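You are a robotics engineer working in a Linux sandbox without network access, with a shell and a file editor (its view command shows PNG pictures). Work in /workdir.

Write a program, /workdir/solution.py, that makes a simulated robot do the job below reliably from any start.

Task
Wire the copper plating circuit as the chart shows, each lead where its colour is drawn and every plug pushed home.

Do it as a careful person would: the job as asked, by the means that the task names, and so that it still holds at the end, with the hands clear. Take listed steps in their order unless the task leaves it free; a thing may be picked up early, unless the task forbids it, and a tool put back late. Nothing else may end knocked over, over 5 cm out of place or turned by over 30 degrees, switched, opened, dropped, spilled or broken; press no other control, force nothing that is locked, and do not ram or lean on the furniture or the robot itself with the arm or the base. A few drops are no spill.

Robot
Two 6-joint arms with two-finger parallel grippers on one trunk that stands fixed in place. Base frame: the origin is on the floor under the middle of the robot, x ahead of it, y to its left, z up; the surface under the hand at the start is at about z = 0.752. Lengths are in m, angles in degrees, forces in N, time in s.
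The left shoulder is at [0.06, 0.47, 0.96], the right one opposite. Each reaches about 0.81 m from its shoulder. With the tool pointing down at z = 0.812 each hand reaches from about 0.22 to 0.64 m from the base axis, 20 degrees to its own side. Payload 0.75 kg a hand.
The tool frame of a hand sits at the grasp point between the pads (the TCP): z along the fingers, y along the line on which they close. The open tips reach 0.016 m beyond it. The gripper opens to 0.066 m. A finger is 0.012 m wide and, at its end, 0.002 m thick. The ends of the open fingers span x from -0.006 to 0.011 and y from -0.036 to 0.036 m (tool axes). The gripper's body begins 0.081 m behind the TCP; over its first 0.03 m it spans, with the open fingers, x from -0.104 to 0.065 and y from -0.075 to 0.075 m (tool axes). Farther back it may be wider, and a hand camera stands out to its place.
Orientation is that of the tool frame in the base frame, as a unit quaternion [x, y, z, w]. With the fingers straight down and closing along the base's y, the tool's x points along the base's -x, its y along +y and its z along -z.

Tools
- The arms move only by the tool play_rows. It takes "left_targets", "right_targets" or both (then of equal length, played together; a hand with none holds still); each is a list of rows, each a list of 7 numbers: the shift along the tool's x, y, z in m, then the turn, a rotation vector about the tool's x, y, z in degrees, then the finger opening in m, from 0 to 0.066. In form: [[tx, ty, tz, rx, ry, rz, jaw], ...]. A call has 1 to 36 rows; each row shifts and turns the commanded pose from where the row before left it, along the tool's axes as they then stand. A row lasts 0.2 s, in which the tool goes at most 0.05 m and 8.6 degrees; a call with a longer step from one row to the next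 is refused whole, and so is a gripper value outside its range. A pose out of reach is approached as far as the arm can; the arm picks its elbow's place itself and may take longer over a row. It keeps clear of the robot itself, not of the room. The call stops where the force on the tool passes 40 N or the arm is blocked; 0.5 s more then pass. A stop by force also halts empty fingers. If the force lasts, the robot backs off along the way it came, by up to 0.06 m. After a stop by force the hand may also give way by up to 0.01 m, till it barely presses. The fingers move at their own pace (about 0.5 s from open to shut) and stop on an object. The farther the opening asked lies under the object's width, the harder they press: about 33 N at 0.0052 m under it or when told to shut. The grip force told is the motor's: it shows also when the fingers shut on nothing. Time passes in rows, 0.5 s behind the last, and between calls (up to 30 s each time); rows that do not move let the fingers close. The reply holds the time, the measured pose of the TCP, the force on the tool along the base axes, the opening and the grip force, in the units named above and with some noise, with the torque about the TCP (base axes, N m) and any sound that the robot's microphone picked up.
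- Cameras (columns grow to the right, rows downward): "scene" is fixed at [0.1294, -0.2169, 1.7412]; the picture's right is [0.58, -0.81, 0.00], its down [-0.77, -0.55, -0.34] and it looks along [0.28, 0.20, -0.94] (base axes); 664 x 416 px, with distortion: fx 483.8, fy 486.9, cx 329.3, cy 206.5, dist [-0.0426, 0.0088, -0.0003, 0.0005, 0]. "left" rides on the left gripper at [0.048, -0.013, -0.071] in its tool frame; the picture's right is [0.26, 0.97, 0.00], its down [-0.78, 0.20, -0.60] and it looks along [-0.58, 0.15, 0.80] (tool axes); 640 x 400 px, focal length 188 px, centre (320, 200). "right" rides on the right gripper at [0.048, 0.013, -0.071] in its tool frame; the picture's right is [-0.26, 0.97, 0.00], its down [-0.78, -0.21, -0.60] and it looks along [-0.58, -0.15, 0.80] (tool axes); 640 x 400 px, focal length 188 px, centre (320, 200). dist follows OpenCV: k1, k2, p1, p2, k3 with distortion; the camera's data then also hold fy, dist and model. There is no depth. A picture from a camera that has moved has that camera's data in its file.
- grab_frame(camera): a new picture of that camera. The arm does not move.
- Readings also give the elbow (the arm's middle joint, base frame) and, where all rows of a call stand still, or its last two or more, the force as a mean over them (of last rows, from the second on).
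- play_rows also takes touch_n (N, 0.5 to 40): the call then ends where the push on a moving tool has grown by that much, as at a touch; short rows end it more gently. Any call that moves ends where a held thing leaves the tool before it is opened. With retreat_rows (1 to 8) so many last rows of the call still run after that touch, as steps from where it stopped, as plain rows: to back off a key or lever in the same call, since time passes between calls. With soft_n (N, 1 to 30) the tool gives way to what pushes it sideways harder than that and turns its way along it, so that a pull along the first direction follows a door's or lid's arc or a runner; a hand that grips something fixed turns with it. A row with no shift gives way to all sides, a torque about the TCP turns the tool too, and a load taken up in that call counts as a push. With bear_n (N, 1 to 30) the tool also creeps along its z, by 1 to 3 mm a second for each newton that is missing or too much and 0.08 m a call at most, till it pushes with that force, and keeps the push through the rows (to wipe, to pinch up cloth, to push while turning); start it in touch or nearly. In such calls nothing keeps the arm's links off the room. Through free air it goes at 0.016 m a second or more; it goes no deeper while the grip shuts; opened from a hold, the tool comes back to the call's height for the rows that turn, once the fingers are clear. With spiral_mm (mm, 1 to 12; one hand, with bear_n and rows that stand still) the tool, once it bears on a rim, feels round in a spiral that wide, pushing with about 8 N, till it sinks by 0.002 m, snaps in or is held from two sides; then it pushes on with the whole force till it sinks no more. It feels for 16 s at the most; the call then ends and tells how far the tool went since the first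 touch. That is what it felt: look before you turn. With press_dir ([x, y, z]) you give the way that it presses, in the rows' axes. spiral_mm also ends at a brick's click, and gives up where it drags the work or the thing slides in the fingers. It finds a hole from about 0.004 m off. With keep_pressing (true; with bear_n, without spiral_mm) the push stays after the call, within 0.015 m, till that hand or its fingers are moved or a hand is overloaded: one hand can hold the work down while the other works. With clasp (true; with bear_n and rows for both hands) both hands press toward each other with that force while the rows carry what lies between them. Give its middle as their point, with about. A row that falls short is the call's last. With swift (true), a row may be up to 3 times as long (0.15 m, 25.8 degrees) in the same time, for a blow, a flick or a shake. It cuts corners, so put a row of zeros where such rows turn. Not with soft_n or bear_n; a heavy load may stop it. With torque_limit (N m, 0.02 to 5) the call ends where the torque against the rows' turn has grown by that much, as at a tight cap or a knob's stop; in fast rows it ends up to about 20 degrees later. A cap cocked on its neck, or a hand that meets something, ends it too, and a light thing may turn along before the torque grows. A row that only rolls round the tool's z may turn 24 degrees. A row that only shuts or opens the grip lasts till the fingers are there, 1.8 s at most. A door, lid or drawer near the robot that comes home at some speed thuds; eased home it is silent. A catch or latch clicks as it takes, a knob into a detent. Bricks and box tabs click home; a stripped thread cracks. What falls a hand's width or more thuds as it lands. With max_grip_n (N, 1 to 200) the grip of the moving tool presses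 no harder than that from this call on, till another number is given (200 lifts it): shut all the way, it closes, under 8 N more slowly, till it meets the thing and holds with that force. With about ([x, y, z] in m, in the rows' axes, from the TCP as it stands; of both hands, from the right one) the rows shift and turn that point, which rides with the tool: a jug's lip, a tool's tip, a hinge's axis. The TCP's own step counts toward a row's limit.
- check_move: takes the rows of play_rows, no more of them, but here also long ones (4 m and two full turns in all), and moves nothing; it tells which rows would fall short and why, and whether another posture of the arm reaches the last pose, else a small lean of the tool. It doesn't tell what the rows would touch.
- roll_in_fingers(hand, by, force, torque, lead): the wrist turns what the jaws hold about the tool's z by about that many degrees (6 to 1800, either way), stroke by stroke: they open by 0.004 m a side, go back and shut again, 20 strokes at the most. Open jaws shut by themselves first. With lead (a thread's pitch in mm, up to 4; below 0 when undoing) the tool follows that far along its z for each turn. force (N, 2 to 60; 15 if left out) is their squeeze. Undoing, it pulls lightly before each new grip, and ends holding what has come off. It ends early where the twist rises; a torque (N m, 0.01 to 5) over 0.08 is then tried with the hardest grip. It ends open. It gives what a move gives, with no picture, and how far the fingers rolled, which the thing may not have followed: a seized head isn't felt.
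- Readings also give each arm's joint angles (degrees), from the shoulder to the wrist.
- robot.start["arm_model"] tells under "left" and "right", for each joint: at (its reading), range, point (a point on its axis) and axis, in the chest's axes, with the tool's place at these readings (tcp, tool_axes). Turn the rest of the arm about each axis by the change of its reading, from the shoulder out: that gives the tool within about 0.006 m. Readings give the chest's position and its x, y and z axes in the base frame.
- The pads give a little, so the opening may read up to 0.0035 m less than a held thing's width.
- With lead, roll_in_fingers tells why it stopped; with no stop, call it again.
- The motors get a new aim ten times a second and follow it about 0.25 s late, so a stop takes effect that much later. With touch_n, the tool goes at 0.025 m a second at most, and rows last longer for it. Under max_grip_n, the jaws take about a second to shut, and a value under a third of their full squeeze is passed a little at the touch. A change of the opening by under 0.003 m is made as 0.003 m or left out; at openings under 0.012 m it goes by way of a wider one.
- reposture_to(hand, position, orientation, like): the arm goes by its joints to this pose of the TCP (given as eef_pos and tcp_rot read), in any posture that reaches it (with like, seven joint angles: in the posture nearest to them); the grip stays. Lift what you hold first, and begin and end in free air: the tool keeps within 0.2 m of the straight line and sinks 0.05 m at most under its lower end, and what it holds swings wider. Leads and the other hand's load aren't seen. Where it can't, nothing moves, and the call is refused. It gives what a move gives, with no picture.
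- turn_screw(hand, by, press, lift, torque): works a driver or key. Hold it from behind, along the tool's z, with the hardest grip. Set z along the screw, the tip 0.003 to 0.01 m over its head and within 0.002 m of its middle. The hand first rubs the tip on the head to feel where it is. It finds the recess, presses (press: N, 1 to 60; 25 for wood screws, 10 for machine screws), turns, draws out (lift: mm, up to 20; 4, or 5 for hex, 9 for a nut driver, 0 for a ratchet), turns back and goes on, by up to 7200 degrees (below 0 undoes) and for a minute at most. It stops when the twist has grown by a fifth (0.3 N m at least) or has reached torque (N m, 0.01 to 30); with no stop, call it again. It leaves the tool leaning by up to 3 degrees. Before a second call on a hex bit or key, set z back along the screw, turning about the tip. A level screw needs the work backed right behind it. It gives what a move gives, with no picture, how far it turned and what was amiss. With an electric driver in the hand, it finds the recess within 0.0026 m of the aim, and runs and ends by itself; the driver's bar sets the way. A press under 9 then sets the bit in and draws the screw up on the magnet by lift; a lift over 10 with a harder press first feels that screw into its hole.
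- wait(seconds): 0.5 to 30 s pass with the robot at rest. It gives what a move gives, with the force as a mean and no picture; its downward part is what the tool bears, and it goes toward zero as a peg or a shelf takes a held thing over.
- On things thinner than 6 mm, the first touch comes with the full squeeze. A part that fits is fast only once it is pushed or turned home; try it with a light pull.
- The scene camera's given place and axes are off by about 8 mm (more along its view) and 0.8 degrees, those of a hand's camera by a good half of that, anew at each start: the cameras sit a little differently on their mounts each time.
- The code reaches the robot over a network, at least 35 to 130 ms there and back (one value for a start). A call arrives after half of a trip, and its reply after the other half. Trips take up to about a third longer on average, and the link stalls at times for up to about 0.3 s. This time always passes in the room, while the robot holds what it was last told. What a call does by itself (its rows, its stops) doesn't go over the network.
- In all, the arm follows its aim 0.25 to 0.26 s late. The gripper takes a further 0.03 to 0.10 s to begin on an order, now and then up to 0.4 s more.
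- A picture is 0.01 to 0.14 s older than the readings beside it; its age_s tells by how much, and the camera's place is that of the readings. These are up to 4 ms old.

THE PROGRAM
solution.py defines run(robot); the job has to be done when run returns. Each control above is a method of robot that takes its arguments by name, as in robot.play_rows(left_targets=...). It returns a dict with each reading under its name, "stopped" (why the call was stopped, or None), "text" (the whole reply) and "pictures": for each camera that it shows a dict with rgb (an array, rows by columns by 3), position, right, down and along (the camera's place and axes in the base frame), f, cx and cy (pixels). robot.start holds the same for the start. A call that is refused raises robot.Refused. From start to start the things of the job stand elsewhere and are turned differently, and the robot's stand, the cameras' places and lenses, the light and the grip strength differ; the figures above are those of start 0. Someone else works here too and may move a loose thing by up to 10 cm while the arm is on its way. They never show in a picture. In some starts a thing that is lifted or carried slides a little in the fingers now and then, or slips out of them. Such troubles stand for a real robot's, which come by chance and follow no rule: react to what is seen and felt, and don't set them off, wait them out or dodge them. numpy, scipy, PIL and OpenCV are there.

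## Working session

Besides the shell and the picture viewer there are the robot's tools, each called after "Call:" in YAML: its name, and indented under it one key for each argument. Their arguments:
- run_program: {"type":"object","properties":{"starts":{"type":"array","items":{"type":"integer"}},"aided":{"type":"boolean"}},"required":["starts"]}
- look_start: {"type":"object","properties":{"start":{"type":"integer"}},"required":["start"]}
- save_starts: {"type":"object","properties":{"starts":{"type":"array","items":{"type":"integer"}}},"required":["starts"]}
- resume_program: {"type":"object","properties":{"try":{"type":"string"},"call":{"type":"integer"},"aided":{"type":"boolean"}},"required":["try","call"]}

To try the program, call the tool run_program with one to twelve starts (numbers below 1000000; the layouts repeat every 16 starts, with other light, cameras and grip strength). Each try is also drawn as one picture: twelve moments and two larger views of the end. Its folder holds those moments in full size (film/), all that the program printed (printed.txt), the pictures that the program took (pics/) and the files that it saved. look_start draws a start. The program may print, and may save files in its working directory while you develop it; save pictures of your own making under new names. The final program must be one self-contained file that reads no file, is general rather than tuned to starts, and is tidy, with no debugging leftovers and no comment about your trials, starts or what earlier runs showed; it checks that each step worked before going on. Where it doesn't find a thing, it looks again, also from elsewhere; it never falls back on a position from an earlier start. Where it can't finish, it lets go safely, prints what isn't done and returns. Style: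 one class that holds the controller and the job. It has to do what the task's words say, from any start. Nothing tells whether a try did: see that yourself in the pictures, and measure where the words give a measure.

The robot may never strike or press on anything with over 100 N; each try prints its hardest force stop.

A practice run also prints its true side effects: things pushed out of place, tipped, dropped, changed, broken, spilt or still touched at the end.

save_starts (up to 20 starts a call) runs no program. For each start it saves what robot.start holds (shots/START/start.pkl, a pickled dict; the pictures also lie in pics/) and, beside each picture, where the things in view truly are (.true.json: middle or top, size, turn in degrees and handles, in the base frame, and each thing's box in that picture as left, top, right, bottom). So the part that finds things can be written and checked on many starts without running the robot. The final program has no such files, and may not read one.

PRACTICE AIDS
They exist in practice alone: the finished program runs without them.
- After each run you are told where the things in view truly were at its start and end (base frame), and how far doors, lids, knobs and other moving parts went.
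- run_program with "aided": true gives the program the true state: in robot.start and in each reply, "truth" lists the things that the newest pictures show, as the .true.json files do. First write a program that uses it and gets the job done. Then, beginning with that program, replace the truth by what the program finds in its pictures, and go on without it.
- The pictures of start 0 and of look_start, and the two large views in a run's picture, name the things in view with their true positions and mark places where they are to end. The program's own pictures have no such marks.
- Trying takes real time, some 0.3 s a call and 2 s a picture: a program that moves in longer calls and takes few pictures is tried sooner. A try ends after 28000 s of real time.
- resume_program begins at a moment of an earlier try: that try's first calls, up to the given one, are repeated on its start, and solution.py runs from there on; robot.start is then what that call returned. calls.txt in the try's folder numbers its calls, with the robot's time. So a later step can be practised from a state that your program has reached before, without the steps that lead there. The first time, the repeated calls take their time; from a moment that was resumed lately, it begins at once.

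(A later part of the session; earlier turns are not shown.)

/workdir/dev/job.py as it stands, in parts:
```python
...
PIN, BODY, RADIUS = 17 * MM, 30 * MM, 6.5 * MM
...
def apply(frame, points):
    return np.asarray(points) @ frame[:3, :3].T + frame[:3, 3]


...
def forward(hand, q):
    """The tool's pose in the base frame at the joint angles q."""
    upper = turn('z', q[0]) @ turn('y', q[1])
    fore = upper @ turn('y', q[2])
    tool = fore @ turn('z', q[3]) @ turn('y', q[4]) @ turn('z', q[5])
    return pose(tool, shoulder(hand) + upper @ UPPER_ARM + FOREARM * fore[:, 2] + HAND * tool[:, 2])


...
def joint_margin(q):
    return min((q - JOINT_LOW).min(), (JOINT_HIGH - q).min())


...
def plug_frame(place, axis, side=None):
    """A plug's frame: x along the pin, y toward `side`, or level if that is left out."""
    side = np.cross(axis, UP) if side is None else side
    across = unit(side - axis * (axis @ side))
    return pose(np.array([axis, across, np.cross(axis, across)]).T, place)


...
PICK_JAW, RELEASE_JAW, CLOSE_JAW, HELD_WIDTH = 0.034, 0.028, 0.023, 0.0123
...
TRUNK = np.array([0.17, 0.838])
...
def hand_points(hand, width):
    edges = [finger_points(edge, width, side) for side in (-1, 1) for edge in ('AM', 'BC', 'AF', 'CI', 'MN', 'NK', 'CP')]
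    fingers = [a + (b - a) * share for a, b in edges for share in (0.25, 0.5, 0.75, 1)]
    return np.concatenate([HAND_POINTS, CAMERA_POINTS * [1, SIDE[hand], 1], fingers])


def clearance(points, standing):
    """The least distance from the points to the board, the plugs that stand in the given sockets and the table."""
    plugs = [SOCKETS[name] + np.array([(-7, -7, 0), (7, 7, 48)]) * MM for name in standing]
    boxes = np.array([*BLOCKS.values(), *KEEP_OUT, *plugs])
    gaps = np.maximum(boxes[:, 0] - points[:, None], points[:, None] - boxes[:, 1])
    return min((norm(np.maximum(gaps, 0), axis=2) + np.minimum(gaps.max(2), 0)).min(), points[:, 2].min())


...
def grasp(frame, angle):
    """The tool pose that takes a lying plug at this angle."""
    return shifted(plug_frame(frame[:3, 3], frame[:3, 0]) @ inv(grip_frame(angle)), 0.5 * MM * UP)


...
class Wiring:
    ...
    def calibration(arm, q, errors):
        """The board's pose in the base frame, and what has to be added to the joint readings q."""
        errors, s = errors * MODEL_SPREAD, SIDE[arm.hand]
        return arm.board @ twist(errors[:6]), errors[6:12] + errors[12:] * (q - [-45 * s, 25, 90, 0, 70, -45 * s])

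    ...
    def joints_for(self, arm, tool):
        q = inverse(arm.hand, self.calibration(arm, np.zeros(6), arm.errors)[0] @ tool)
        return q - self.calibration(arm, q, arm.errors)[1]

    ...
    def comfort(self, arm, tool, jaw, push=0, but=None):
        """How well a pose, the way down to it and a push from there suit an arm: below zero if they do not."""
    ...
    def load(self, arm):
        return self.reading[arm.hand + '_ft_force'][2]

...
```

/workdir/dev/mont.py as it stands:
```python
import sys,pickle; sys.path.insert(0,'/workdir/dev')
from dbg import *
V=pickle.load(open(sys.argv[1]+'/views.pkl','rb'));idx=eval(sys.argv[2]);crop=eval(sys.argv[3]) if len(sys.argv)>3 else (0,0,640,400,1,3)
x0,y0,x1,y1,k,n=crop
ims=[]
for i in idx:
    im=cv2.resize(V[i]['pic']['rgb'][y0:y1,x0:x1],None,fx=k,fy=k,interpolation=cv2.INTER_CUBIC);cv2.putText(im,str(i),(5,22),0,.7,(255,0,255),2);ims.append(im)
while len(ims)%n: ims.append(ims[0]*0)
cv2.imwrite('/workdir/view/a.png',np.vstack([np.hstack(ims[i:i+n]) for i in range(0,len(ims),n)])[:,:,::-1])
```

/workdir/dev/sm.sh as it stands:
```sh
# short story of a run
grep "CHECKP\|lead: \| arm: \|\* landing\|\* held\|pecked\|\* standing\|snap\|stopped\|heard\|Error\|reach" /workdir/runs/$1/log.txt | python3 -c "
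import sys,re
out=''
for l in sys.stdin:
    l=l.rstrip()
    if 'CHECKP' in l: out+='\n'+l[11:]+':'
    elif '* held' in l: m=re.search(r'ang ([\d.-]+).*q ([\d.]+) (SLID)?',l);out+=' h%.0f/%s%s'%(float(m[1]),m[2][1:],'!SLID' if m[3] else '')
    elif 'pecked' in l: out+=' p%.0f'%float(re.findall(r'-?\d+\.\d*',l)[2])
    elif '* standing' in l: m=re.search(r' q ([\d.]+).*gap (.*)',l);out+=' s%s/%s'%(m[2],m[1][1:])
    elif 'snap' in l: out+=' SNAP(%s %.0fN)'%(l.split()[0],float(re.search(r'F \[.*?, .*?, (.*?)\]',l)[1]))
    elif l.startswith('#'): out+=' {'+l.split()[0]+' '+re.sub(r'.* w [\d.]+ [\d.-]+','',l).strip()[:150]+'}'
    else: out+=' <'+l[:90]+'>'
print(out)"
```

```bash
cd /workdir; awk '/CHECKPOINT black 340/,/CHECKPOINT black 417/' runs/019_start150/log.txt | cut -c1-260 | tail -80; grep inspect runs/019_start150/log.txt
```

```text
#361 right 4 t 455.1 at [  44.7 -280.8   72.8] lag [ 0.1  2.4 -1.2 -0.   0.2 -0.2] F [9.2, 0.7, -2.7] w 0.0122 29.7   
#362 look 81 right True q 0.49 n 104 s 0.4 [ 0.7 -0.5 -0. ] [0.1 0.  0. ]
       truth bla [  29.5 -272.    65. ] yaw -28 tilt 92 | bla [   7.5 -321.     7. ] yaw -20 tilt 90 ; tool pitch 37.5 held centre [  32.5 -272.7   64.4]
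  * held black [17.7 -1.2 23.7] ang 54.8 lean -1.7 q 0.70  0.70 0.70
#363 right 24 t 461.2 at [ 37.4 104.9 166.2] lag [-0.1 -0.3 -0.3 -0.   0.7 -0.1] F [-0.4, -1.9, 1.9] w 0.0122 29.8   
#364 look 82 right True q 0.55 n 215 s 0.5 [ 0.9 -0.4 -0. ] [-0.   0.1 -0.1]
       truth red [46.5 52.  96. ] yaw 109 tilt 1 | bla [ 45.5 108.  148. ] yaw 14 tilt 2 ; tool pitch 54.2 held centre [ 46.2 107.5 149.1]
  * held black [16.9 -1.2 25. ] ang 53.6 lean -1.5 q 0.57  0.57 0.57
#365 right 3 t 463.2 at [ 36.8 108.2 152.7] lag [ 0.1 -0.5  0.5 -0.7  0.5  0.3] F [-4.4, -5.5, 1.5] w 0.0122 29.8   
#366 look 83 right True q 0.52 n 227 s 0.5 [ 0.9 -0.3  0.4] [ 0.   0.1 -0.1]
       truth red [46.5 52.  96. ] yaw 109 tilt 1 | bla [ 45.5 111.  135. ] yaw 15 tilt 2 ; tool pitch 53.6 held centre [ 46.9 111.4 135.6]
  * held black [17.2 -1.1 24.7] ang 54.0 lean -1.2 q 0.57  0.57 0.57
#367 right 3 t 465.2 at [ 38.7 108.4 139.6] lag [-0.  -0.4 -0.5  0.1  0.3 -0.5] F [0.9, 1.2, 2.2] w 0.0122 29.4   
#368 look 84 right True q 0.48 n 222 s 0.3 [ 0.4 -0.3  0.5] [ 0.  0. -0.]
       truth red [46.5 52.  96. ] yaw 109 tilt 1 | bla [ 47.5 111.  122. ] yaw 15 tilt 2 ; tool pitch 54.0 held centre [ 48.8 111.1 122.4]
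  * held black [17.3 -1.1 24.6] ang 53.8 lean -1.3 q 0.57  0.57 0.56
#369 right 1 t 466.8 at [ 37.6 106.5 132.9] lag [-0.2 -0.5 -0.3 -0.2  0.1 -0.5] F [-0.8, -1.9, 1.5] w 0.0122 29.6   
#370 right 1 t 467.5 at [ 37.7 107.1 130.2] lag [-0.3 -0.5  0.   0.7  0.3 -1.3] F [-3.1, -6.8, 3.3] w 0.0122 30.3   
  * peck [-1.  0.  0.] [-0.4 -1.3  0.7] lag [-0.3 -0.5  0.   0.7  0.3 -1.3] F [-3.1, -6.8, 3.3] 0.0122
  * press [ 0.1 -0.6 -0.3] [-0.  -0.  -0.2] lag [-0.3 -0.6 -0.1  0.1  0.3 -0.6] F [-1.4, -3.3, 2.6] 0.0122
  * press [ 0.7 -0.3 -1.6] [-0.1 -0.3 -0.3] lag [-0.3 -0.5 -0.4 -0.4  0.5 -0.2] F [0.7, -1.5, 3.6] 0.0122
  * press [ 0.8 -0.3 -2.6] [ 0.  -0.2 -0.1] lag [-0.4 -0.7 -0.5 -0.4  0.3 -0.3] F [4.0, 2.0, 4.5] 0.0122
  * press [ 0.7 -0.4 -3.1] [-0.1 -0.3 -0. ] lag [-0.4 -0.8 -0.6 -0.9  0.4 -0. ] F [3.3, 1.4, 4.9] 0.0122
  * press [ 0.8 -0.3 -3.2] [ 0.  -0.5  0. ] lag [-0.5 -1.  -0.5 -1.6  0.3  0.5] F [2.7, 1.4, 6.4] 0.0122
  * press [ 0.6 -0.4 -4.3] [ 0.  -0.2  0.3] lag [-0.6 -1.2 -0.5 -2.  -0.2  0.5] F [7.3, 4.0, 8.0] 0.0122
  * pecked [ 0.6 -0.4 -4.3]
  * press [ 0.1 -0.6 -5.1] [-0.1  0.1 -0.1] lag [-0.6 -1.6 -0.7 -1.8 -0.1  0.3] F [6.8, 4.1, 8.6] 0.0122
  * press [ -1.2  -1.3 -10. ] [-0.4  0.5 -0. ] lag [-0.5 -1.6 -0.9 -1.5  0.  -0.1] F [7.7, 5.9, 8.2] 0.0122
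  * press [ -1.   -1.1 -10.7] [-0.4  0.1 -0.1] lag [-0.4 -2.3 -0.9 -1.2  0.4 -0.6] F [0.1, -1.0, 14.2] 0.0122
  * press [ -1.3  -1.2 -13.3] [0.  1.  0.2] lag [-0.3 -2.5 -0.4 -2.1  0.3  0. ] F [0.3, -1.6, 12.3] 0.0122
  * press [ -0.   -0.5 -14.8] [ 1.   0.  -0.4] lag [-0.3 -2.9 -1.1 -0.1  0.5 -1.5] F [-2.6, -1.1, 18.1] 0.0122
  * press [  0.2  -0.3 -14.7] [ 0.1 -0.4  0.2] lag [-0.4 -3.2 -0.5 -1.1  0.  -0.7] F [-5.0, -7.5, 19.5] 0.0122
  * press [  0.1  -0.4 -15. ] [-1.3  0.8  0.2] lag [-0.3 -3.2 -0.2 -1.5 -0.1 -0.4] F [-6.3, -11.3, 19.1] 0.0122
  * press [  1.    0.2 -14.9] [-0.2 -1.  -0.7] lag [-0.2 -2.9 -1.2 -0.2  0.6 -1.2] F [-5.0, -3.4, 19.4] 0.0122
  * press [  1.3   0.4 -15. ] [ 0.3 -0.8  0.2] lag [ 0.  -2.9 -1.2 -1.7  0.9 -0.5] F [-5.0, -3.5, 22.5] 0.0122
  * press [  0.8  -0.  -15.4] [0.2 1.3 0.6] lag [ 0.  -2.8 -1.1 -2.2  0.6 -0.7] F [-5.2, -5.4, 22.1] 0.0122
  * press [  1.1   0.4 -15.1] [ 1.4 -0.5 -0.6] lag [-0.2 -3.  -1.4 -0.9  0.2 -0.6] F [-2.7, -2.4, 18.2] 0.0122
  * press [  0.4  -0.2 -15.4] [-0.7 -0.6  0.4] lag [-0.2 -3.6 -0.9 -2.2 -0.4  0.3] F [0.5, -2.0, 18.5] 0.0122
  * press [  0.1  -0.8 -15.5] [-1.4  1.2  0.4] lag [-0.2 -4.2 -0.7 -2.7 -0.6  0.5] F [-2.3, -5.0, 21.2] 0.0122
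  * press [  1.5  -0.  -15.8] [ 0.4 -1.5 -0.7] lag [ 0.  -4.  -2.  -1.7  0.5 -0.7] F [-0.8, 3.9, 27.7] 0.0122
  * press [  1.5   0.5 -16.1] [ 1.  -0.6 -0.1] lag [ 0.2 -3.5 -2.1 -2.8  0.9 -0. ] F [-1.7, 1.6, 27.7] 0.0122
  * press [ -0.2  -0.3 -16.4] [0.2 2.1 0.6] lag [ 0.  -3.7 -1.2 -2.8 -0.2  0. ] F [-1.1, -2.4, 24.1] 0.0122
  * press [  0.2  -0.4 -15.9] [ 0.2 -1.  -0.9] lag [-0.1 -3.9 -1.7 -1.  -0.1 -0.3] F [0.4, 1.9, 21.0] 0.0122
  * press [  0.2  -1.  -16. ] [-1.3 -1.2  0.4] lag [ 0.1 -4.5 -0.9 -3.5 -0.4  1.4] F [0.6, 2.3, 24.3] 0.0122
  * press [ -0.3  -0.7 -16.8] [-1.4  1.5  0.6] lag [ 0.3 -4.4 -1.2 -3.5  0.1  0.2] F [-3.4, -1.9, 30.7] 0.0122
  * press [  1.8   0.6 -17.5] [ 2.1 -1.  -0.6] lag [ 0.2 -3.9 -1.8 -2.2  0.1 -0.2] F [-1.1, 4.9, 28.6] 0.0122
#397 right 3 t 489.1 at [ 38.4 106.7 112.8] lag [ 0.   0.4  0.2 -0.3  0.2 -0.4] F [-2.0, -2.0, 2.2] w 0.0122 30.1   
#398 right 4 t 490.6 at [ 37.5 107.4 112.8] lag [ 0.1  0.3  0.3 -0.2  0.  -0.5] F [-0.3, -0.6, -0.7] w 0.0279 0.0 {'max_grip_n': 200}  
#399 right 4 t 492.0 at [  9.7  97.9 139.7] lag [-0.1  2.  -0.3 -0.6  0.  -0.4] F [4.6, 6.5, -3.4] w 0.0281 0.1   
#400 look 85 right True q 0.42 n 300 s 0.4 [ 0.5 -0.7 -0.2] [0.  0.1 0.1]
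       truth red [46.5 52.  96. ] yaw 109 tilt 1 | bla [ 46.5 110.   98. ] yaw 18 tilt 1 ; tool pitch 55.7 
  * standing False black [ 47.3 109.7  87.1] yaw -60.3 pitch -88.9 q 0.80 sh 1.00 like 0.00 gap 3.1
CHECKPOINT black 400
#401 right 29 t 498.7 at [-100.2 -358.3  285.4] lag [ 0.   1.1 -0.5  0.1 -0.3  0. ] F [5.8, -0.6, 1.3] w 0.0281 0.1   
#402 left 18 t 502.9 at [ 14.  116.2 189.7] lag [ 0.1 -0.7  0.5 -0.1  0.3  0.2] F [-4.4, 4.9, 0.3] w 0.0342 0.0   
#403 look 86 left True q 0.47 n 347 s 0.2 [0.3 0.1 0.3] [-0.1  0.   0.1]
       truth  ; tool pitch 40.1 
  * standing black [ 47.6 109.6  85.5] yaw -107.4 pitch -89.5 q 0.56 sh 1.00 like 0.00 gap 1.5
#404 left 3 t 504.4 at [ 22.3 116.8 147. ] lag [-0.1 -0.9 -0.1 -0.3  0.  -0. ] F [1.7, -1.6, 2.0] w 0.0342 0.1   
#405 look 87 left True q 0.45 n 347 s 0.3 [0.  0.7 0.3] [-0.   0.   0.1]
       truth red [46.5 52.  96. ] yaw 109 tilt 1 | bla [ 46.5 110.   98. ] yaw 18 tilt 1 ; tool pitch 40.0 
  * standing black [ 47.4 109.9  87.1] yaw -115.9 pitch -89.5 q 0.61 sh 1.00 like 0.00 gap 3.1
#406 left 5 t 506.4 at [ 40.1 112.3 111.1] lag [-0.2 -0.9  0.9 -0.2 -0.   0.1] F [-5.5, 6.5, 1.7] w 0.0342 0.0   
#407 left 2 t 507.3 at [ 42.6 111.7 111.8] lag [-0.1 -0.6  0.6  0.  -0.2  0.3] F [-5.8, 8.1, 0.4] w 0.034 0.1   
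  * aside [-0.6]
#408 left 4 t 508.9 at [ 42.8 111.6 112.1] lag [-0.1 -0.6  0.5 -0.3 -0.2  0.5] F [-5.1, 6.3, 1.1] w 0.0125 30.1 {'max_grip_n': 200}  
  * expected black [12.  -0.  22.2] ang 39.9 lean 0.0 q 0.00
  * press [  0.4   0.2 -13.6] [-0.  -0.   0.4] lag [-0.1 -0.9  0.1 -0.1  0.1  0.1] F [-3.3, 2.2, 6.6] 0.0125
  * press [  0.6  -0.1 -13.7] [ 0.  -0.3 -0.2] lag [-0.1 -1.4  0.2  0.4 -0.4  0.2] F [-3.4, 3.8, 9.6] 0.0125
  * press [  0.6  -0.  -13.8] [ 0.1 -0.2 -0.1] lag [-0.2 -1.7 -0.2  0.5 -0.3  0.2] F [-2.9, 1.3, 11.5] 0.0125
  * press [  0.2   0.  -13.9] [ 0.6  0.8 -0.3] lag [-0.1 -2.3  0.2  0.5 -1.1  0.2] F [-3.3, 4.4, 10.4] 0.0125
#413 left 1 t 512.9 at [ 42.4 110.8 110. ] lag [-0.1 -2.2 -0.9 -0.2 -0.4  0.8] F [2.0, -5.8, 17.1] w 0.0125 30.3   ['heard: snap']
  * press [  0.4  -0.2 -15.7] [ 0.5 -0.6  0.4] lag [-0.1 -2.2 -0.9 -0.2 -0.4  0.8] F [2.0, -5.8, 17.1] 0.0125
#414 left 2 t 513.9 at [ 42.2 110.9 110.2] lag [ 0.   0.4  0.2 -0.1 -0.2  0.1] F [3.5, -3.3, 1.6] w 0.0125 29.6   
#415 left 4 t 515.4 at [ 42.1 111.  110.1] lag [ 0.   0.4  0.2  0.  -0.1 -0.1] F [3.0, -4.4, -0.5] w 0.0276 0.1 {'max_grip_n': 200}  
#416 left 4 t 516.8 at [ 18. 117. 145.] lag [ 0.   1.7  0.   0.1 -0.2 -0.3] F [5.8, -7.6, -2.6] w 0.0276 0.0   
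#417 look 88 left True q 0.44 n 356 s 0.2 [-0.2  0.3  0.4] [-0.1  0.1 -0. ]
       truth red [46.5 52.  96. ] yaw 109 tilt 1 | bla [ 46.5 110.   98. ] yaw 16 tilt 1 ; tool pitch 40.1 
  * standing True black [ 47.6 109.5  86.3] yaw -28.2 pitch -89.8 q 0.66 sh 1.00 like 0.00 gap 2.3
CHECKPOINT black 417
  * inspect supply + red [47.4 51.7 84. ] yaw -180.0 pitch -90.0 q 0.00 sh 0.00 like 0.00 gap 0.0
  * inspect ammeter + red [ 47.3 -53.8  57.8] yaw -63.7 pitch -89.8 q 0.53 sh 1.00 like 0.00 gap -0.2
  * inspect load in yellow [ -93.1 -112.2   51.3] yaw 167.6 pitch -89.8 q 0.55 sh 1.00 like 0.00 gap 2.3
  * inspect ammeter - yellow [  47.4 -112.2   58.6] yaw 92.9 pitch -89.7 q 0.70 sh 1.00 like 0.00 gap 0.6
  * inspect load out blue [-92.9 -53.6  52.5] yaw -120.2 pitch -90.0 q 0.40 sh 1.00 like 0.00 gap 3.5
  * inspect anode blue [-93.3  51.2  78.4] yaw 55.4 pitch -89.3 q 0.66 sh 1.00 like 0.00 gap 1.5
  * inspect supply - black [ 47.4 110.2  84. ] yaw -180.0 pitch -90.0 q 0.00 sh 0.00 like 0.00 gap 0.0
  * inspect cathode black [-92.7 110.2  77.8] yaw -27.7 pitch -89.6 q 0.67 sh 1.00 like 0.00 gap 0.9
  * inspect supply + red [47.4 51.2 84.8] yaw 75.2 pitch -89.6 q 0.66 sh 1.00 like 0.00 gap 0.8
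  * inspect ammeter + red [ 47.4 -53.8  58. ] yaw -180.0 pitch -90.0 q 0.00 sh 0.00 like 0.00 gap 0.0
  * inspect load in yellow [ -92.7 -112.1   51.1] yaw -9.0 pitch -89.7 q 0.47 sh 1.00 like 0.00 gap 2.1
  * inspect ammeter - yellow [  47.1 -112.1   60.8] yaw 33.3 pitch -89.9 q 0.69 sh 0.44 like 0.00 gap 2.8
  * inspect load out blue [-92.7 -53.5  52.1] yaw -142.1 pitch -89.5 q 0.43 sh 1.00 like 0.00 gap 3.1
  * inspect anode blue [-92.6  51.7  77.3] yaw 166.2 pitch -89.8 q 0.62 sh 1.00 like 0.00 gap 0.4
  * inspect supply - black [ 47.5 109.5  87.2] yaw 166.7 pitch -89.9 q 0.73 sh 1.00 like 0.00 gap 3.2
  * inspect cathode black [-93.1 110.1  75.2] yaw -45.1 pitch -89.3 q 0.64 sh 1.00 like 0.00 gap -1.7
```

```bash
cd /workdir; cat > dev/t39.py <<'E'
import sys; sys.path.insert(0,'/workdir/dev')
from dbg import *
class R: start=None;Refused=Exception
c=Wiring.__new__(Wiring); vars(c).update(pickle.load(open('runs/019_start152/state_40.pkl','rb')))
arm=c.arms[0]; print(arm.hand,c.calibration(arm,np.zeros(6),arm.errors)[0][:3,3],c.standing)
yaw=np.radians(-6.2);fr=plug_frame(np.array([-.1513,.1788,RADIUS]),-np.array([np.cos(yaw),np.sin(yaw),0]))
for ang in range(53,130,8):
    tool=grasp(fr,ang);q=c.joints_for(arm,tool);pts=hand_points('left',PICK_JAW)
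    print(ang,np.round(q),'margin %.1f'%joint_margin(q),'room %.1f'%(clearance(apply(tool,pts),c.standing)*1e3),'trunk %.3f'%(apply(forward(arm.hand,q),pts)[:,::2]-TRUNK).max(1).min(), c.comfort(arm,tool,PICK_JAW),c.comfort(arm,tool,CLOSE_JAW))
E
python3 dev/t39.py; python3 dev/mont.py runs/019_start152 "[1,11,16,22]" "(0,0,640,400,1,2)"
```

```text
left [ 0.5 -0.   0.7] {'ammeter +'}
53 [-37.  51.  77. -19.  85. -26.] margin 13.9 room -9.0 trunk 0.161 -1.6284619517540113 -1.6284619517540113
61 [-38.  46.  84. -16.  76. -27.] margin 19.1 room -7.9 trunk 0.147 -1.490609523271617 -1.490609523271617
69 [-40.  41.  91. -14.  66. -30.] margin 23.9 room -0.4 trunk 0.134 -0.5506677193040216 -0.5506677193040216
77 [-42.  37.  98. -10.  56. -33.] margin 28.2 room 3.7 trunk 0.121 -0.04368767325172774 -0.04368767325172774
85 [-45.  33. 104.  -5.  47. -38.] margin 31.9 room 2.6 trunk 0.109 -0.1770151628927559 -0.1770151628927559
93 [-47.  30. 110.   3.  38. -46.] margin 26.0 room 1.3 trunk 0.097 -0.3326868715746785 -0.3326868715746785
101 [-50.  28. 115.  15.  30. -60.] margin 18.0 room -0.1 trunk 0.084 -0.5076728265619467 -0.5076728265619467
109 [-53.  27. 120.  36.  25. -82.] margin 12.6 room -1.6 trunk 0.073 -0.6962775600209306 -0.6985671252843068
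117 [ -57.   27.  124.   62.   24. -111.] margin 11.9 room -1.0 trunk 0.062 -0.6276539550431992 -0.6975488071428652
125 [ -60.   29.  127.   85.   29. -137.] margin 16.6 room -0.6 trunk 0.043 -0.5791301031395769 -0.6533796601874658
```

View /workdir/view/a.png

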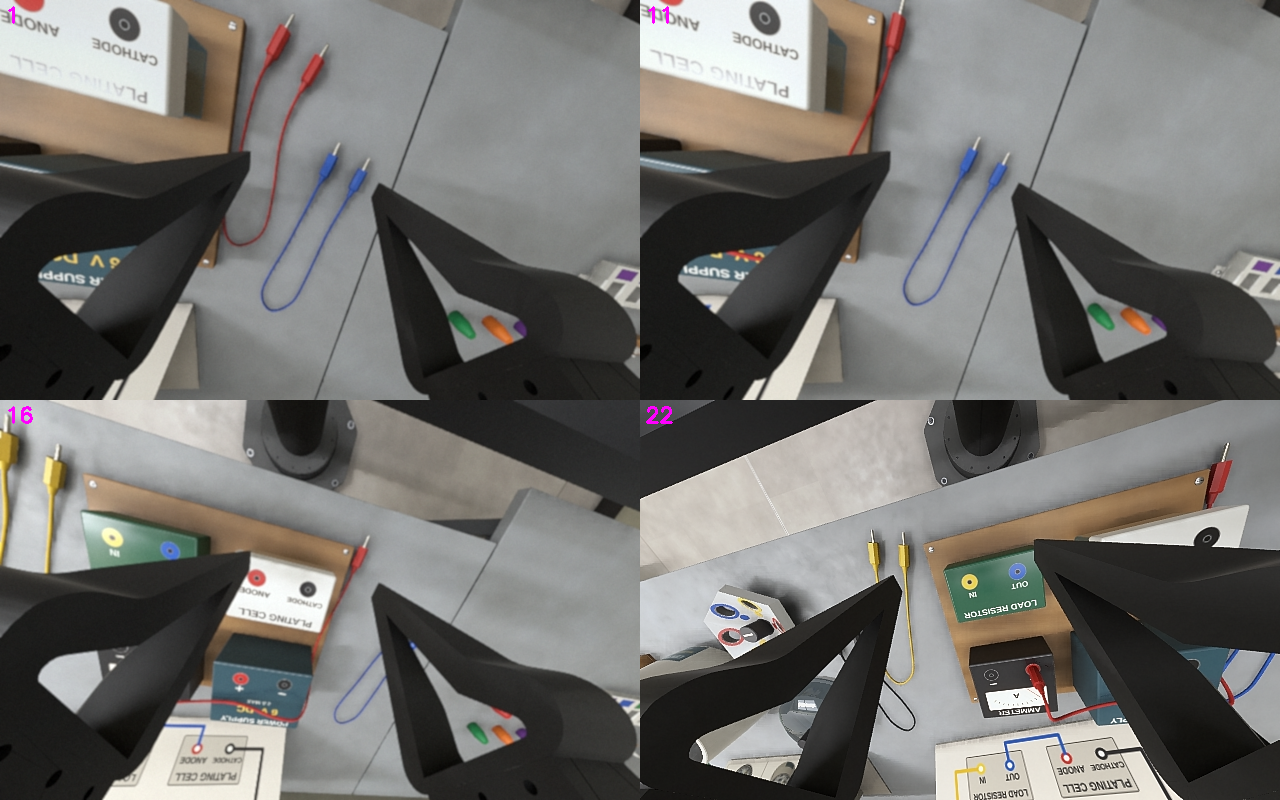

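```bash
cd /workdir; for s in 158 145 147; do sh dev/sm.sh 019_start$s | cut -c1-700; echo; done
```

```text
red 6: h54/.62 <  * landing [-70. 240.   0.]> h54/.46 h58/.47 h58/.51 p-5 s6.9/.70
red 42: s7.7/.66 s7.0/.67 h52/.50 h54/.40 h54/.45 h55/.48 p0 p1 p0 p-0 h52/.47 p1 p1 p1 p-0 h52/.50 p1 p-5 SNAP(#121 19N) s0.9/.61
red 125: h62/.61 h54/.58 h55/.51 h56/.53 h57/.56 p-4 SNAP(#164 14N) s0.5/.62
yellow 168: h52/.50 <  * landing [ -60. -300.    0.]> h52/.50 h57/.54 h57/.55 p-5 SNAP(#200 14N) s0.7/.70
yellow 204: h57/.68 h58/.56 h57/.58 h57/.60 p-2 p-4 SNAP(#238 18N) s-0.9/.64
blue 242: h58/.48 h60/.40 h62/.42 h62/.42 p-4 s6.9/.50
blue 273: s7.4/.54 s7.9/.51 h50/.49 h48/.49 h47/.42 h47/.40 p0 p-5 SNAP(#306 21N) s1.6/.44
blue 310: h78/.50 {#331 stopped in row 3 (left hand): the held thing left the tool; the commanded pose is now the measured one ['stopped in row 3 (left hand): the held thing } <blue lead: the left arm was stopped: stopped in row 3 (left hand): the held thing left the>
blue 335: h59/.43 h62/.40 h62/.41 h63/.40 p0 p-5 <blue lead: the left arm was stopped: out of reach>
blue 386: s1.6/.64 s1.8/.55 s1.5/.55
blue 420: s1.3/.66 s1.7/.56 s1.9/.57
blue 454: s1.5/.66 s1.2/.56 s1.6/.54
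blue 487: s1.5/.65 s1.3/.55 s1.8/.59
blue 519: s1.4/.65 s1.5/.58 s1.7/.57
black 554: h55/.72 h53/.59 h54/.60 h56/.60 p-4 SNAP(#584 13N) s0.7/.78
black 588: h63/.69 h64/.52 h64/.57 h62/.61 p-4 SNAP(#622 13N) s-0.5/.70
blue 631: s1.7/.62 s1.3/.54 s2.4/.53
blue 666: s1.3/.63 s1.7/.55 s1.6/.55
blue 699: s1.6/.62 s1.2/.54 s1.8/.54
blue 732: s1.2/.62 s1.3/.54 s1.6/.54
blue 761: s1.7/.63 s1.5/.55 s1.5/.55


red 6: h53/.69 <  * landing [-70. 240.   0.]> h53/.55 h54/.56 h52/.59 p-5 s7.3/.69
red 43: s8.1/.63 s6.9/.64 h54/.38 h52/.52 h53/.50 h53/.50 p-5 s3.2/.59
red 91: s2.4/.49 s2.4/.47 SNAP(#100 14N) s0.4/.48
red 104: h69/.68 h49/.67!SLID h50/.57 h51/.63 h52/.65 p-5 SNAP(#143 15N) s1.3/.63
yellow 147: h55/.56 <  * landing [ -70. -250.    0.]> h56/.53 h57/.51 h56/.51 p-4 SNAP(#185 18N) s0.5/.63
yellow 189: h54/.54 h54/.34 h50/.38 h48/.37 p-0 p-0 p-1 p-1 h47/.36 p-1 p-1 p-1 p-1 h49/.36 p-0 p-0 p-0 p-0 h49/.42 p-0 p-0 p-0 p-0 h52/.43 <yellow lead: the pin did not find the hole>
yellow 306: h49/.51 h46/.38 h43/.37 h43/.37 p-1 p-4 SNAP(#346 16N) s1.8/.45
blue 350: h54/.58 h56/.53 h54/.51 h54/.52 p-4 SNAP(#382 13N) s1.1/.48
blue 386: h60/.61 h60/.34 h60/.42 h60/.45 p-1 p-4 SNAP(#421 9N) s1.0/.61
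black 425: h58/.53 h59/.62 h60/.60 h60/.61 p1 p-4 s7.2/.76
black 485: s7.0/.71 s7.3/.74 SNAP(#500 17N) s0.7/.68
black 504: h69/.53 h50/.59 h54/.54 h54/.57 h54/.56 p-5 s8.0/.52
black 560: s7.2/.64 s6.2/.62 SNAP(#573 13N) s-1.1/.62


red 6: h55/.61 <  * landing [-70. 230.   0.]> h57/.65 h58/.66 h58/.65 p-5 SNAP(#40 10N) s1.3/.63
red 44: h62/.68 h62/.52 h62/.51 h62/.55 p-4 SNAP(#76 17N) s0.3/.66
yellow 80: h57/.63 <  * landing [ -70. -250.    0.]> h57/.59 h57/.57 h57/.56 p-8 SNAP(#117 15N) s1.1/.68
yellow 121: h55/.67 h54/.56 h53/.55 h54/.58 p-0 p-0 p-0 p-0 h54/.59 p-5 SNAP(#171 18N) s1.0/.65
blue 175: h54/.54 h54/.56 h57/.46 <blue lead: the grip on the plug does not suit load out>
blue 207: h53/.55 h54/.53 h56/.43 h55/.47 h54/.46 p-5 SNAP(#244 14N) s1.4/.43
blue 248: h78/.48 h53/.51 h55/.48 h57/.50 h55/.52 p-5 SNAP(#288 15N) s1.0/.59
black 292: h60/.69 h55/.71 h54/.59 h54/.63 h54/.64 p-5 SNAP(#333 14N) s0.0/.74
black 337: h69/.71 h61/.74!SLID h62/.65 h62/.63 h62/.62 p-1 p-0 p-1 p-1 h62/.61 p-0 p-0 p-0 p-1 h62/.63 p-0 p-5 s7.0/.78
black 425: s6.4/.70 s6.7/.76 SNAP(#441 13N) s0.5/.62
```

```bash
cd /workdir; for s in 148 151 155 156 159 160 165; do sh dev/sm.sh 019_start$s | cut -c1-260; done
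```

```text
red 6: h54/.63 <  * landing [-70. 240.   0.]> h53/.57 h52/.63 h52/.61 p1 p-4 SNAP(#47 15N) s0.6/.61
red 51: h75/.70 h51/.67 h51/.50 h50/.53 h50/.54 p-5 SNAP(#90 13N) s0.9/.59
yellow 94: h53/.56 <  * landing [ -70. -250.    0.]> h54/.51 h54/.51 h54/.51 p0 p-5 SNAP(#131 8N) s0.5/.63
yellow 135: h53/.57 h54/.54 h55/.54 h55/.55 p-1 p-5 SNAP(#167 15N) s1.0/.60
blue 171: h53/.55 h54/.54 h53/.51 h53/.51 p-5 SNAP(#202 13N) s1.3/.46
blue 206: h61/.63 h62/.52 h62/.50 h62/.49 p-5 SNAP(#235 16N) s0.7/.60
black 239: h64/.58 h56/.61 h57/.60 h57/.62 h58/.63 p-5 SNAP(#293 26N) s0.8/.78
black 297: h71/.59 h54/.66!SLID h55/.69 h57/.65 h58/.66 p-0 p-4 s9.2/.75
black 342: s10.8/.72 s9.8/.76 SNAP(#359 19N) s0.8/.65

red 6: h65/.64 <  * landing [-110.  300.    0.]> h66/.59 h66/.60 h66/.61 p-5 s7.2/.66
red 38: s8.6/.66 s7.7/.69 h53/.49 h51/.56 h52/.57 h51/.52 p-8 SNAP(#72 17N) s0.6/.60
red 76: h56/.69 h59/.52 h59/.51 h59/.55 p-5 SNAP(#109 19N) s1.0/.68
yellow 113: h55/.66 <  * landing [ -70. -250.    0.]> h54/.35 h58/.40 h58/.41 p-5 SNAP(#145 10N) s-0.0/.67
yellow 149: h55/.66 h54/.60 h55/.59 h55/.62 p-1 p-1 p-5 SNAP(#186 18N) s-1.7/.58
blue 190: h62/.59 h62/.42 h62/.49 h62/.53 p-4 s6.9/.63
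blue 223: s7.3/.56 s6.9/.56 h52/.54 h52/.56 h52/.54 h56/.50 p-1 p-1 p0 p-5 SNAP(#266 15N) s1.2/.49
blue 270: h76/.56 h56/.54!SLID h55/.53 h54/.52 h53/.53 p-0 p-4 SNAP(#314 12N) s1.2/.58
black 318: h54/.75 h54/.63 h58/.65 h57/.67 p-9 SNAP(#347 12N) s-0.3/.80
black 351: h64/.71 h66/.61 h66/.57 h66/.61 p-5 SNAP(#385 9N) s-0.6/.71

red 6: h54/.65 <  * landing [-70. 250.   0.]> h56/.61 h56/.62 h56/.60 p-4 SNAP(#43 15N) s0.9/.53
red 47: h52/.57 h52/.54 h53/.52 h54/.50 p0 p-5 s7.6/.66
red 84: s8.1/.67 s8.5/.68 SNAP(#97 14N) s1.7/.60
yellow 101: h53/.56 <  * landing [ -70. -310.    0.]> h54/.54 h53/.49 h53/.51 p-5 SNAP(#132 14N) s1.2/.69
yellow 136: h52/.64 h53/.60 h53/.59 h53/.61 p-4 SNAP(#163 15N) s1.3/.68
blue 167: h54/.51 h55/.50 h56/.46 h56/.44 p-0 p-1 p-4 s7.7/.54
blue 209: s8.8/.60 s7.9/.61 h52/.48 h53/.43 h51/.43 h51/.42 p-5 SNAP(#237 15N) s1.9/.46
blue 241: h62/.62 h63/.50 h64/.51 h64/.52 p-5 SNAP(#273 16N) s0.7/.53
black 277: h55/.71 h55/.69 h55/.72 h55/.71 p-5 SNAP(#312 20N) s0.7/.79
black 316: h71/.73 h54/.74 h53/.68 h53/.68 h53/.65 p-4 SNAP(#354 12N) s1.3/.66

red 6: h56/.58 <  * landing [-70. 240.   0.]> h55/.52 h54/.49 h55/.51 p-5 s7.5/.71
red 40: s8.7/.67 s7.5/.70 h53/.41 h52/.50 h53/.54 h53/.52 p-5 SNAP(#66 14N) s0.4/.60
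red 70: h70/.53 h51/.58 h54/.42 h59/.46 h60/.49 p-4 SNAP(#109 14N) s0.4/.64
yellow 113: h54/.59 <  * landing [ -70. -250.    0.]> h55/.46 h56/.45 h56/.48 p-7 SNAP(#151 26N) s0.7/.65
yellow 155: h54/.61 h54/.56 h54/.58 h54/.60 p-5 SNAP(#181 19N) s1.6/.62
blue 185: h54/.54 h54/.54 h54/.54 h54/.54 p-4 s9.6/.47
blue 218: s8.0/.46 s7.6/.55 h54/.46 h53/.50 h53/.49 h52/.49 p-6 SNAP(#243 15N) s1.4/.43
blue 247: h58/.59 h59/.41 h60/.40 h60/.40 p-5 SNAP(#281 14N) s1.5/.56
black 285: h64/.69 h64/.65 h65/.64 h65/.65 p0 p0 p-6 SNAP(#333 18N) s0.9/.83
black 337: h67/.68 h55/.71 h57/.67 h57/.62 h57/.61 p0 p-4 SNAP(#386 10N) s0.2/.71

red 6: h61/.55 h54/.60 <  * landing [-50. 230.   0.]> h53/.59 h54/.60 h54/.62 p1 p2 p2 p-8 SNAP(#64 13N) s1.2/.57
red 68: h78/.59 h61/.53!SLID h57/.51 h56/.51 h56/.51 p-4 s8.1/.68
red 105: s8.3/.66 s7.8/.66 SNAP(#118 17N) s1.7/.58
yellow 122: h54/.59 <  * landing [ -70. -250.    0.]> h58/.48 h56/.50 h55/.48 p-5 SNAP(#154 16N) s0.7/.65
yellow 158: h54/.60 h55/.57 h55/.60 h56/.63 p-5 SNAP(#185 18N) s1.0/.63
blue 189: h52/.52 h54/.48 h54/.50 h54/.50 p-4 SNAP(#221 12N) s1.1/.48
blue 225: h78/.52 h66/.61!SLID h68/.50 h69/.51 h69/.52 p-4 s7.6/.58
blue 265: s6.8/.57 s7.3/.45 SNAP(#281 16N) s1.1/.55
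black 285: h56/.62 h57/.63 h57/.65 h58/.64 p-5 SNAP(#327 22N) s0.3/.84
black 331: h57/.62 h56/.68 h56/.66 h58/.67 p-0 p0 p-4 s8.7/.80
black 375: s8.4/.69 s8.6/.74 SNAP(#391 14N) s1.3/.64

red 6: h53/.57 <  * landing [-20. 240.   0.]> h55/.54 h57/.53 h60/.58 p-4 SNAP(#42 17N) s0.9/.63
red 46: h72/.63 h54/.62 h54/.54 h55/.53 h54/.55 p-5 SNAP(#85 12N) s1.1/.61
yellow 89: h54/.66 h55/.63 h56/.60 h55/.61 p-5 SNAP(#122 19N) s0.3/.67
yellow 126: h55/.67 h55/.50 h56/.55 h56/.60 p-4 SNAP(#152 15N) s0.6/.62
blue 156: h53/.63 h54/.55 h55/.57 h57/.57 p1 p1 p1 p-5 SNAP(#203 14N) s0.7/.51
blue 207: h57/.59 h57/.43 h57/.43 h56/.43 p-5 SNAP(#237 15N) s0.9/.59
black 241: h54/.70 h55/.64 h59/.68 h60/.67 p-5 SNAP(#275 16N) s0.9/.82
black 279: h71/.65 h53/.71 h56/.60 h56/.62 h58/.63 p-5 SNAP(#328 23N) s1.3/.74

red 6: h57/.55 h58/.54 h59/.58 h59/.55 p-7 SNAP(#36 14N) s0.9/.58
red 40: h79/.61 h52/.57 h52/.55 h52/.56 h51/.56 p-5 SNAP(#77 14N) s1.1/.60
yellow 81: h54/.64 <  * landing [ -70. -250.    0.]> h54/.51 h54/.54 h53/.51 p-6 SNAP(#114 13N) s0.9/.68
yellow 118: h55/.64 h54/.57 h53/.58 h53/.57 p-4 SNAP(#146 17N) s0.6/.62
blue 150: h56/.47 h58/.47 h57/.46 h58/.48 p-4 SNAP(#179 10N) s1.8/.42
blue 183: h66/.57 h57/.57!SLID h59/.50 h59/.42 h58/.37 p0 p-4 s9.0/.47
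blue 226: s7.3/.61 s9.6/.47 SNAP(#248 20N) s1.3/.59
black 252: h54/.71 h56/.67 h57/.70 h58/.73 p-5 SNAP(#286 17N) s0.8/.74
black 290: h60/.66 h53/.67 h53/.65 h52/.63 h52/.64 p-5 SNAP(#331 14N) s0.7/.74
```

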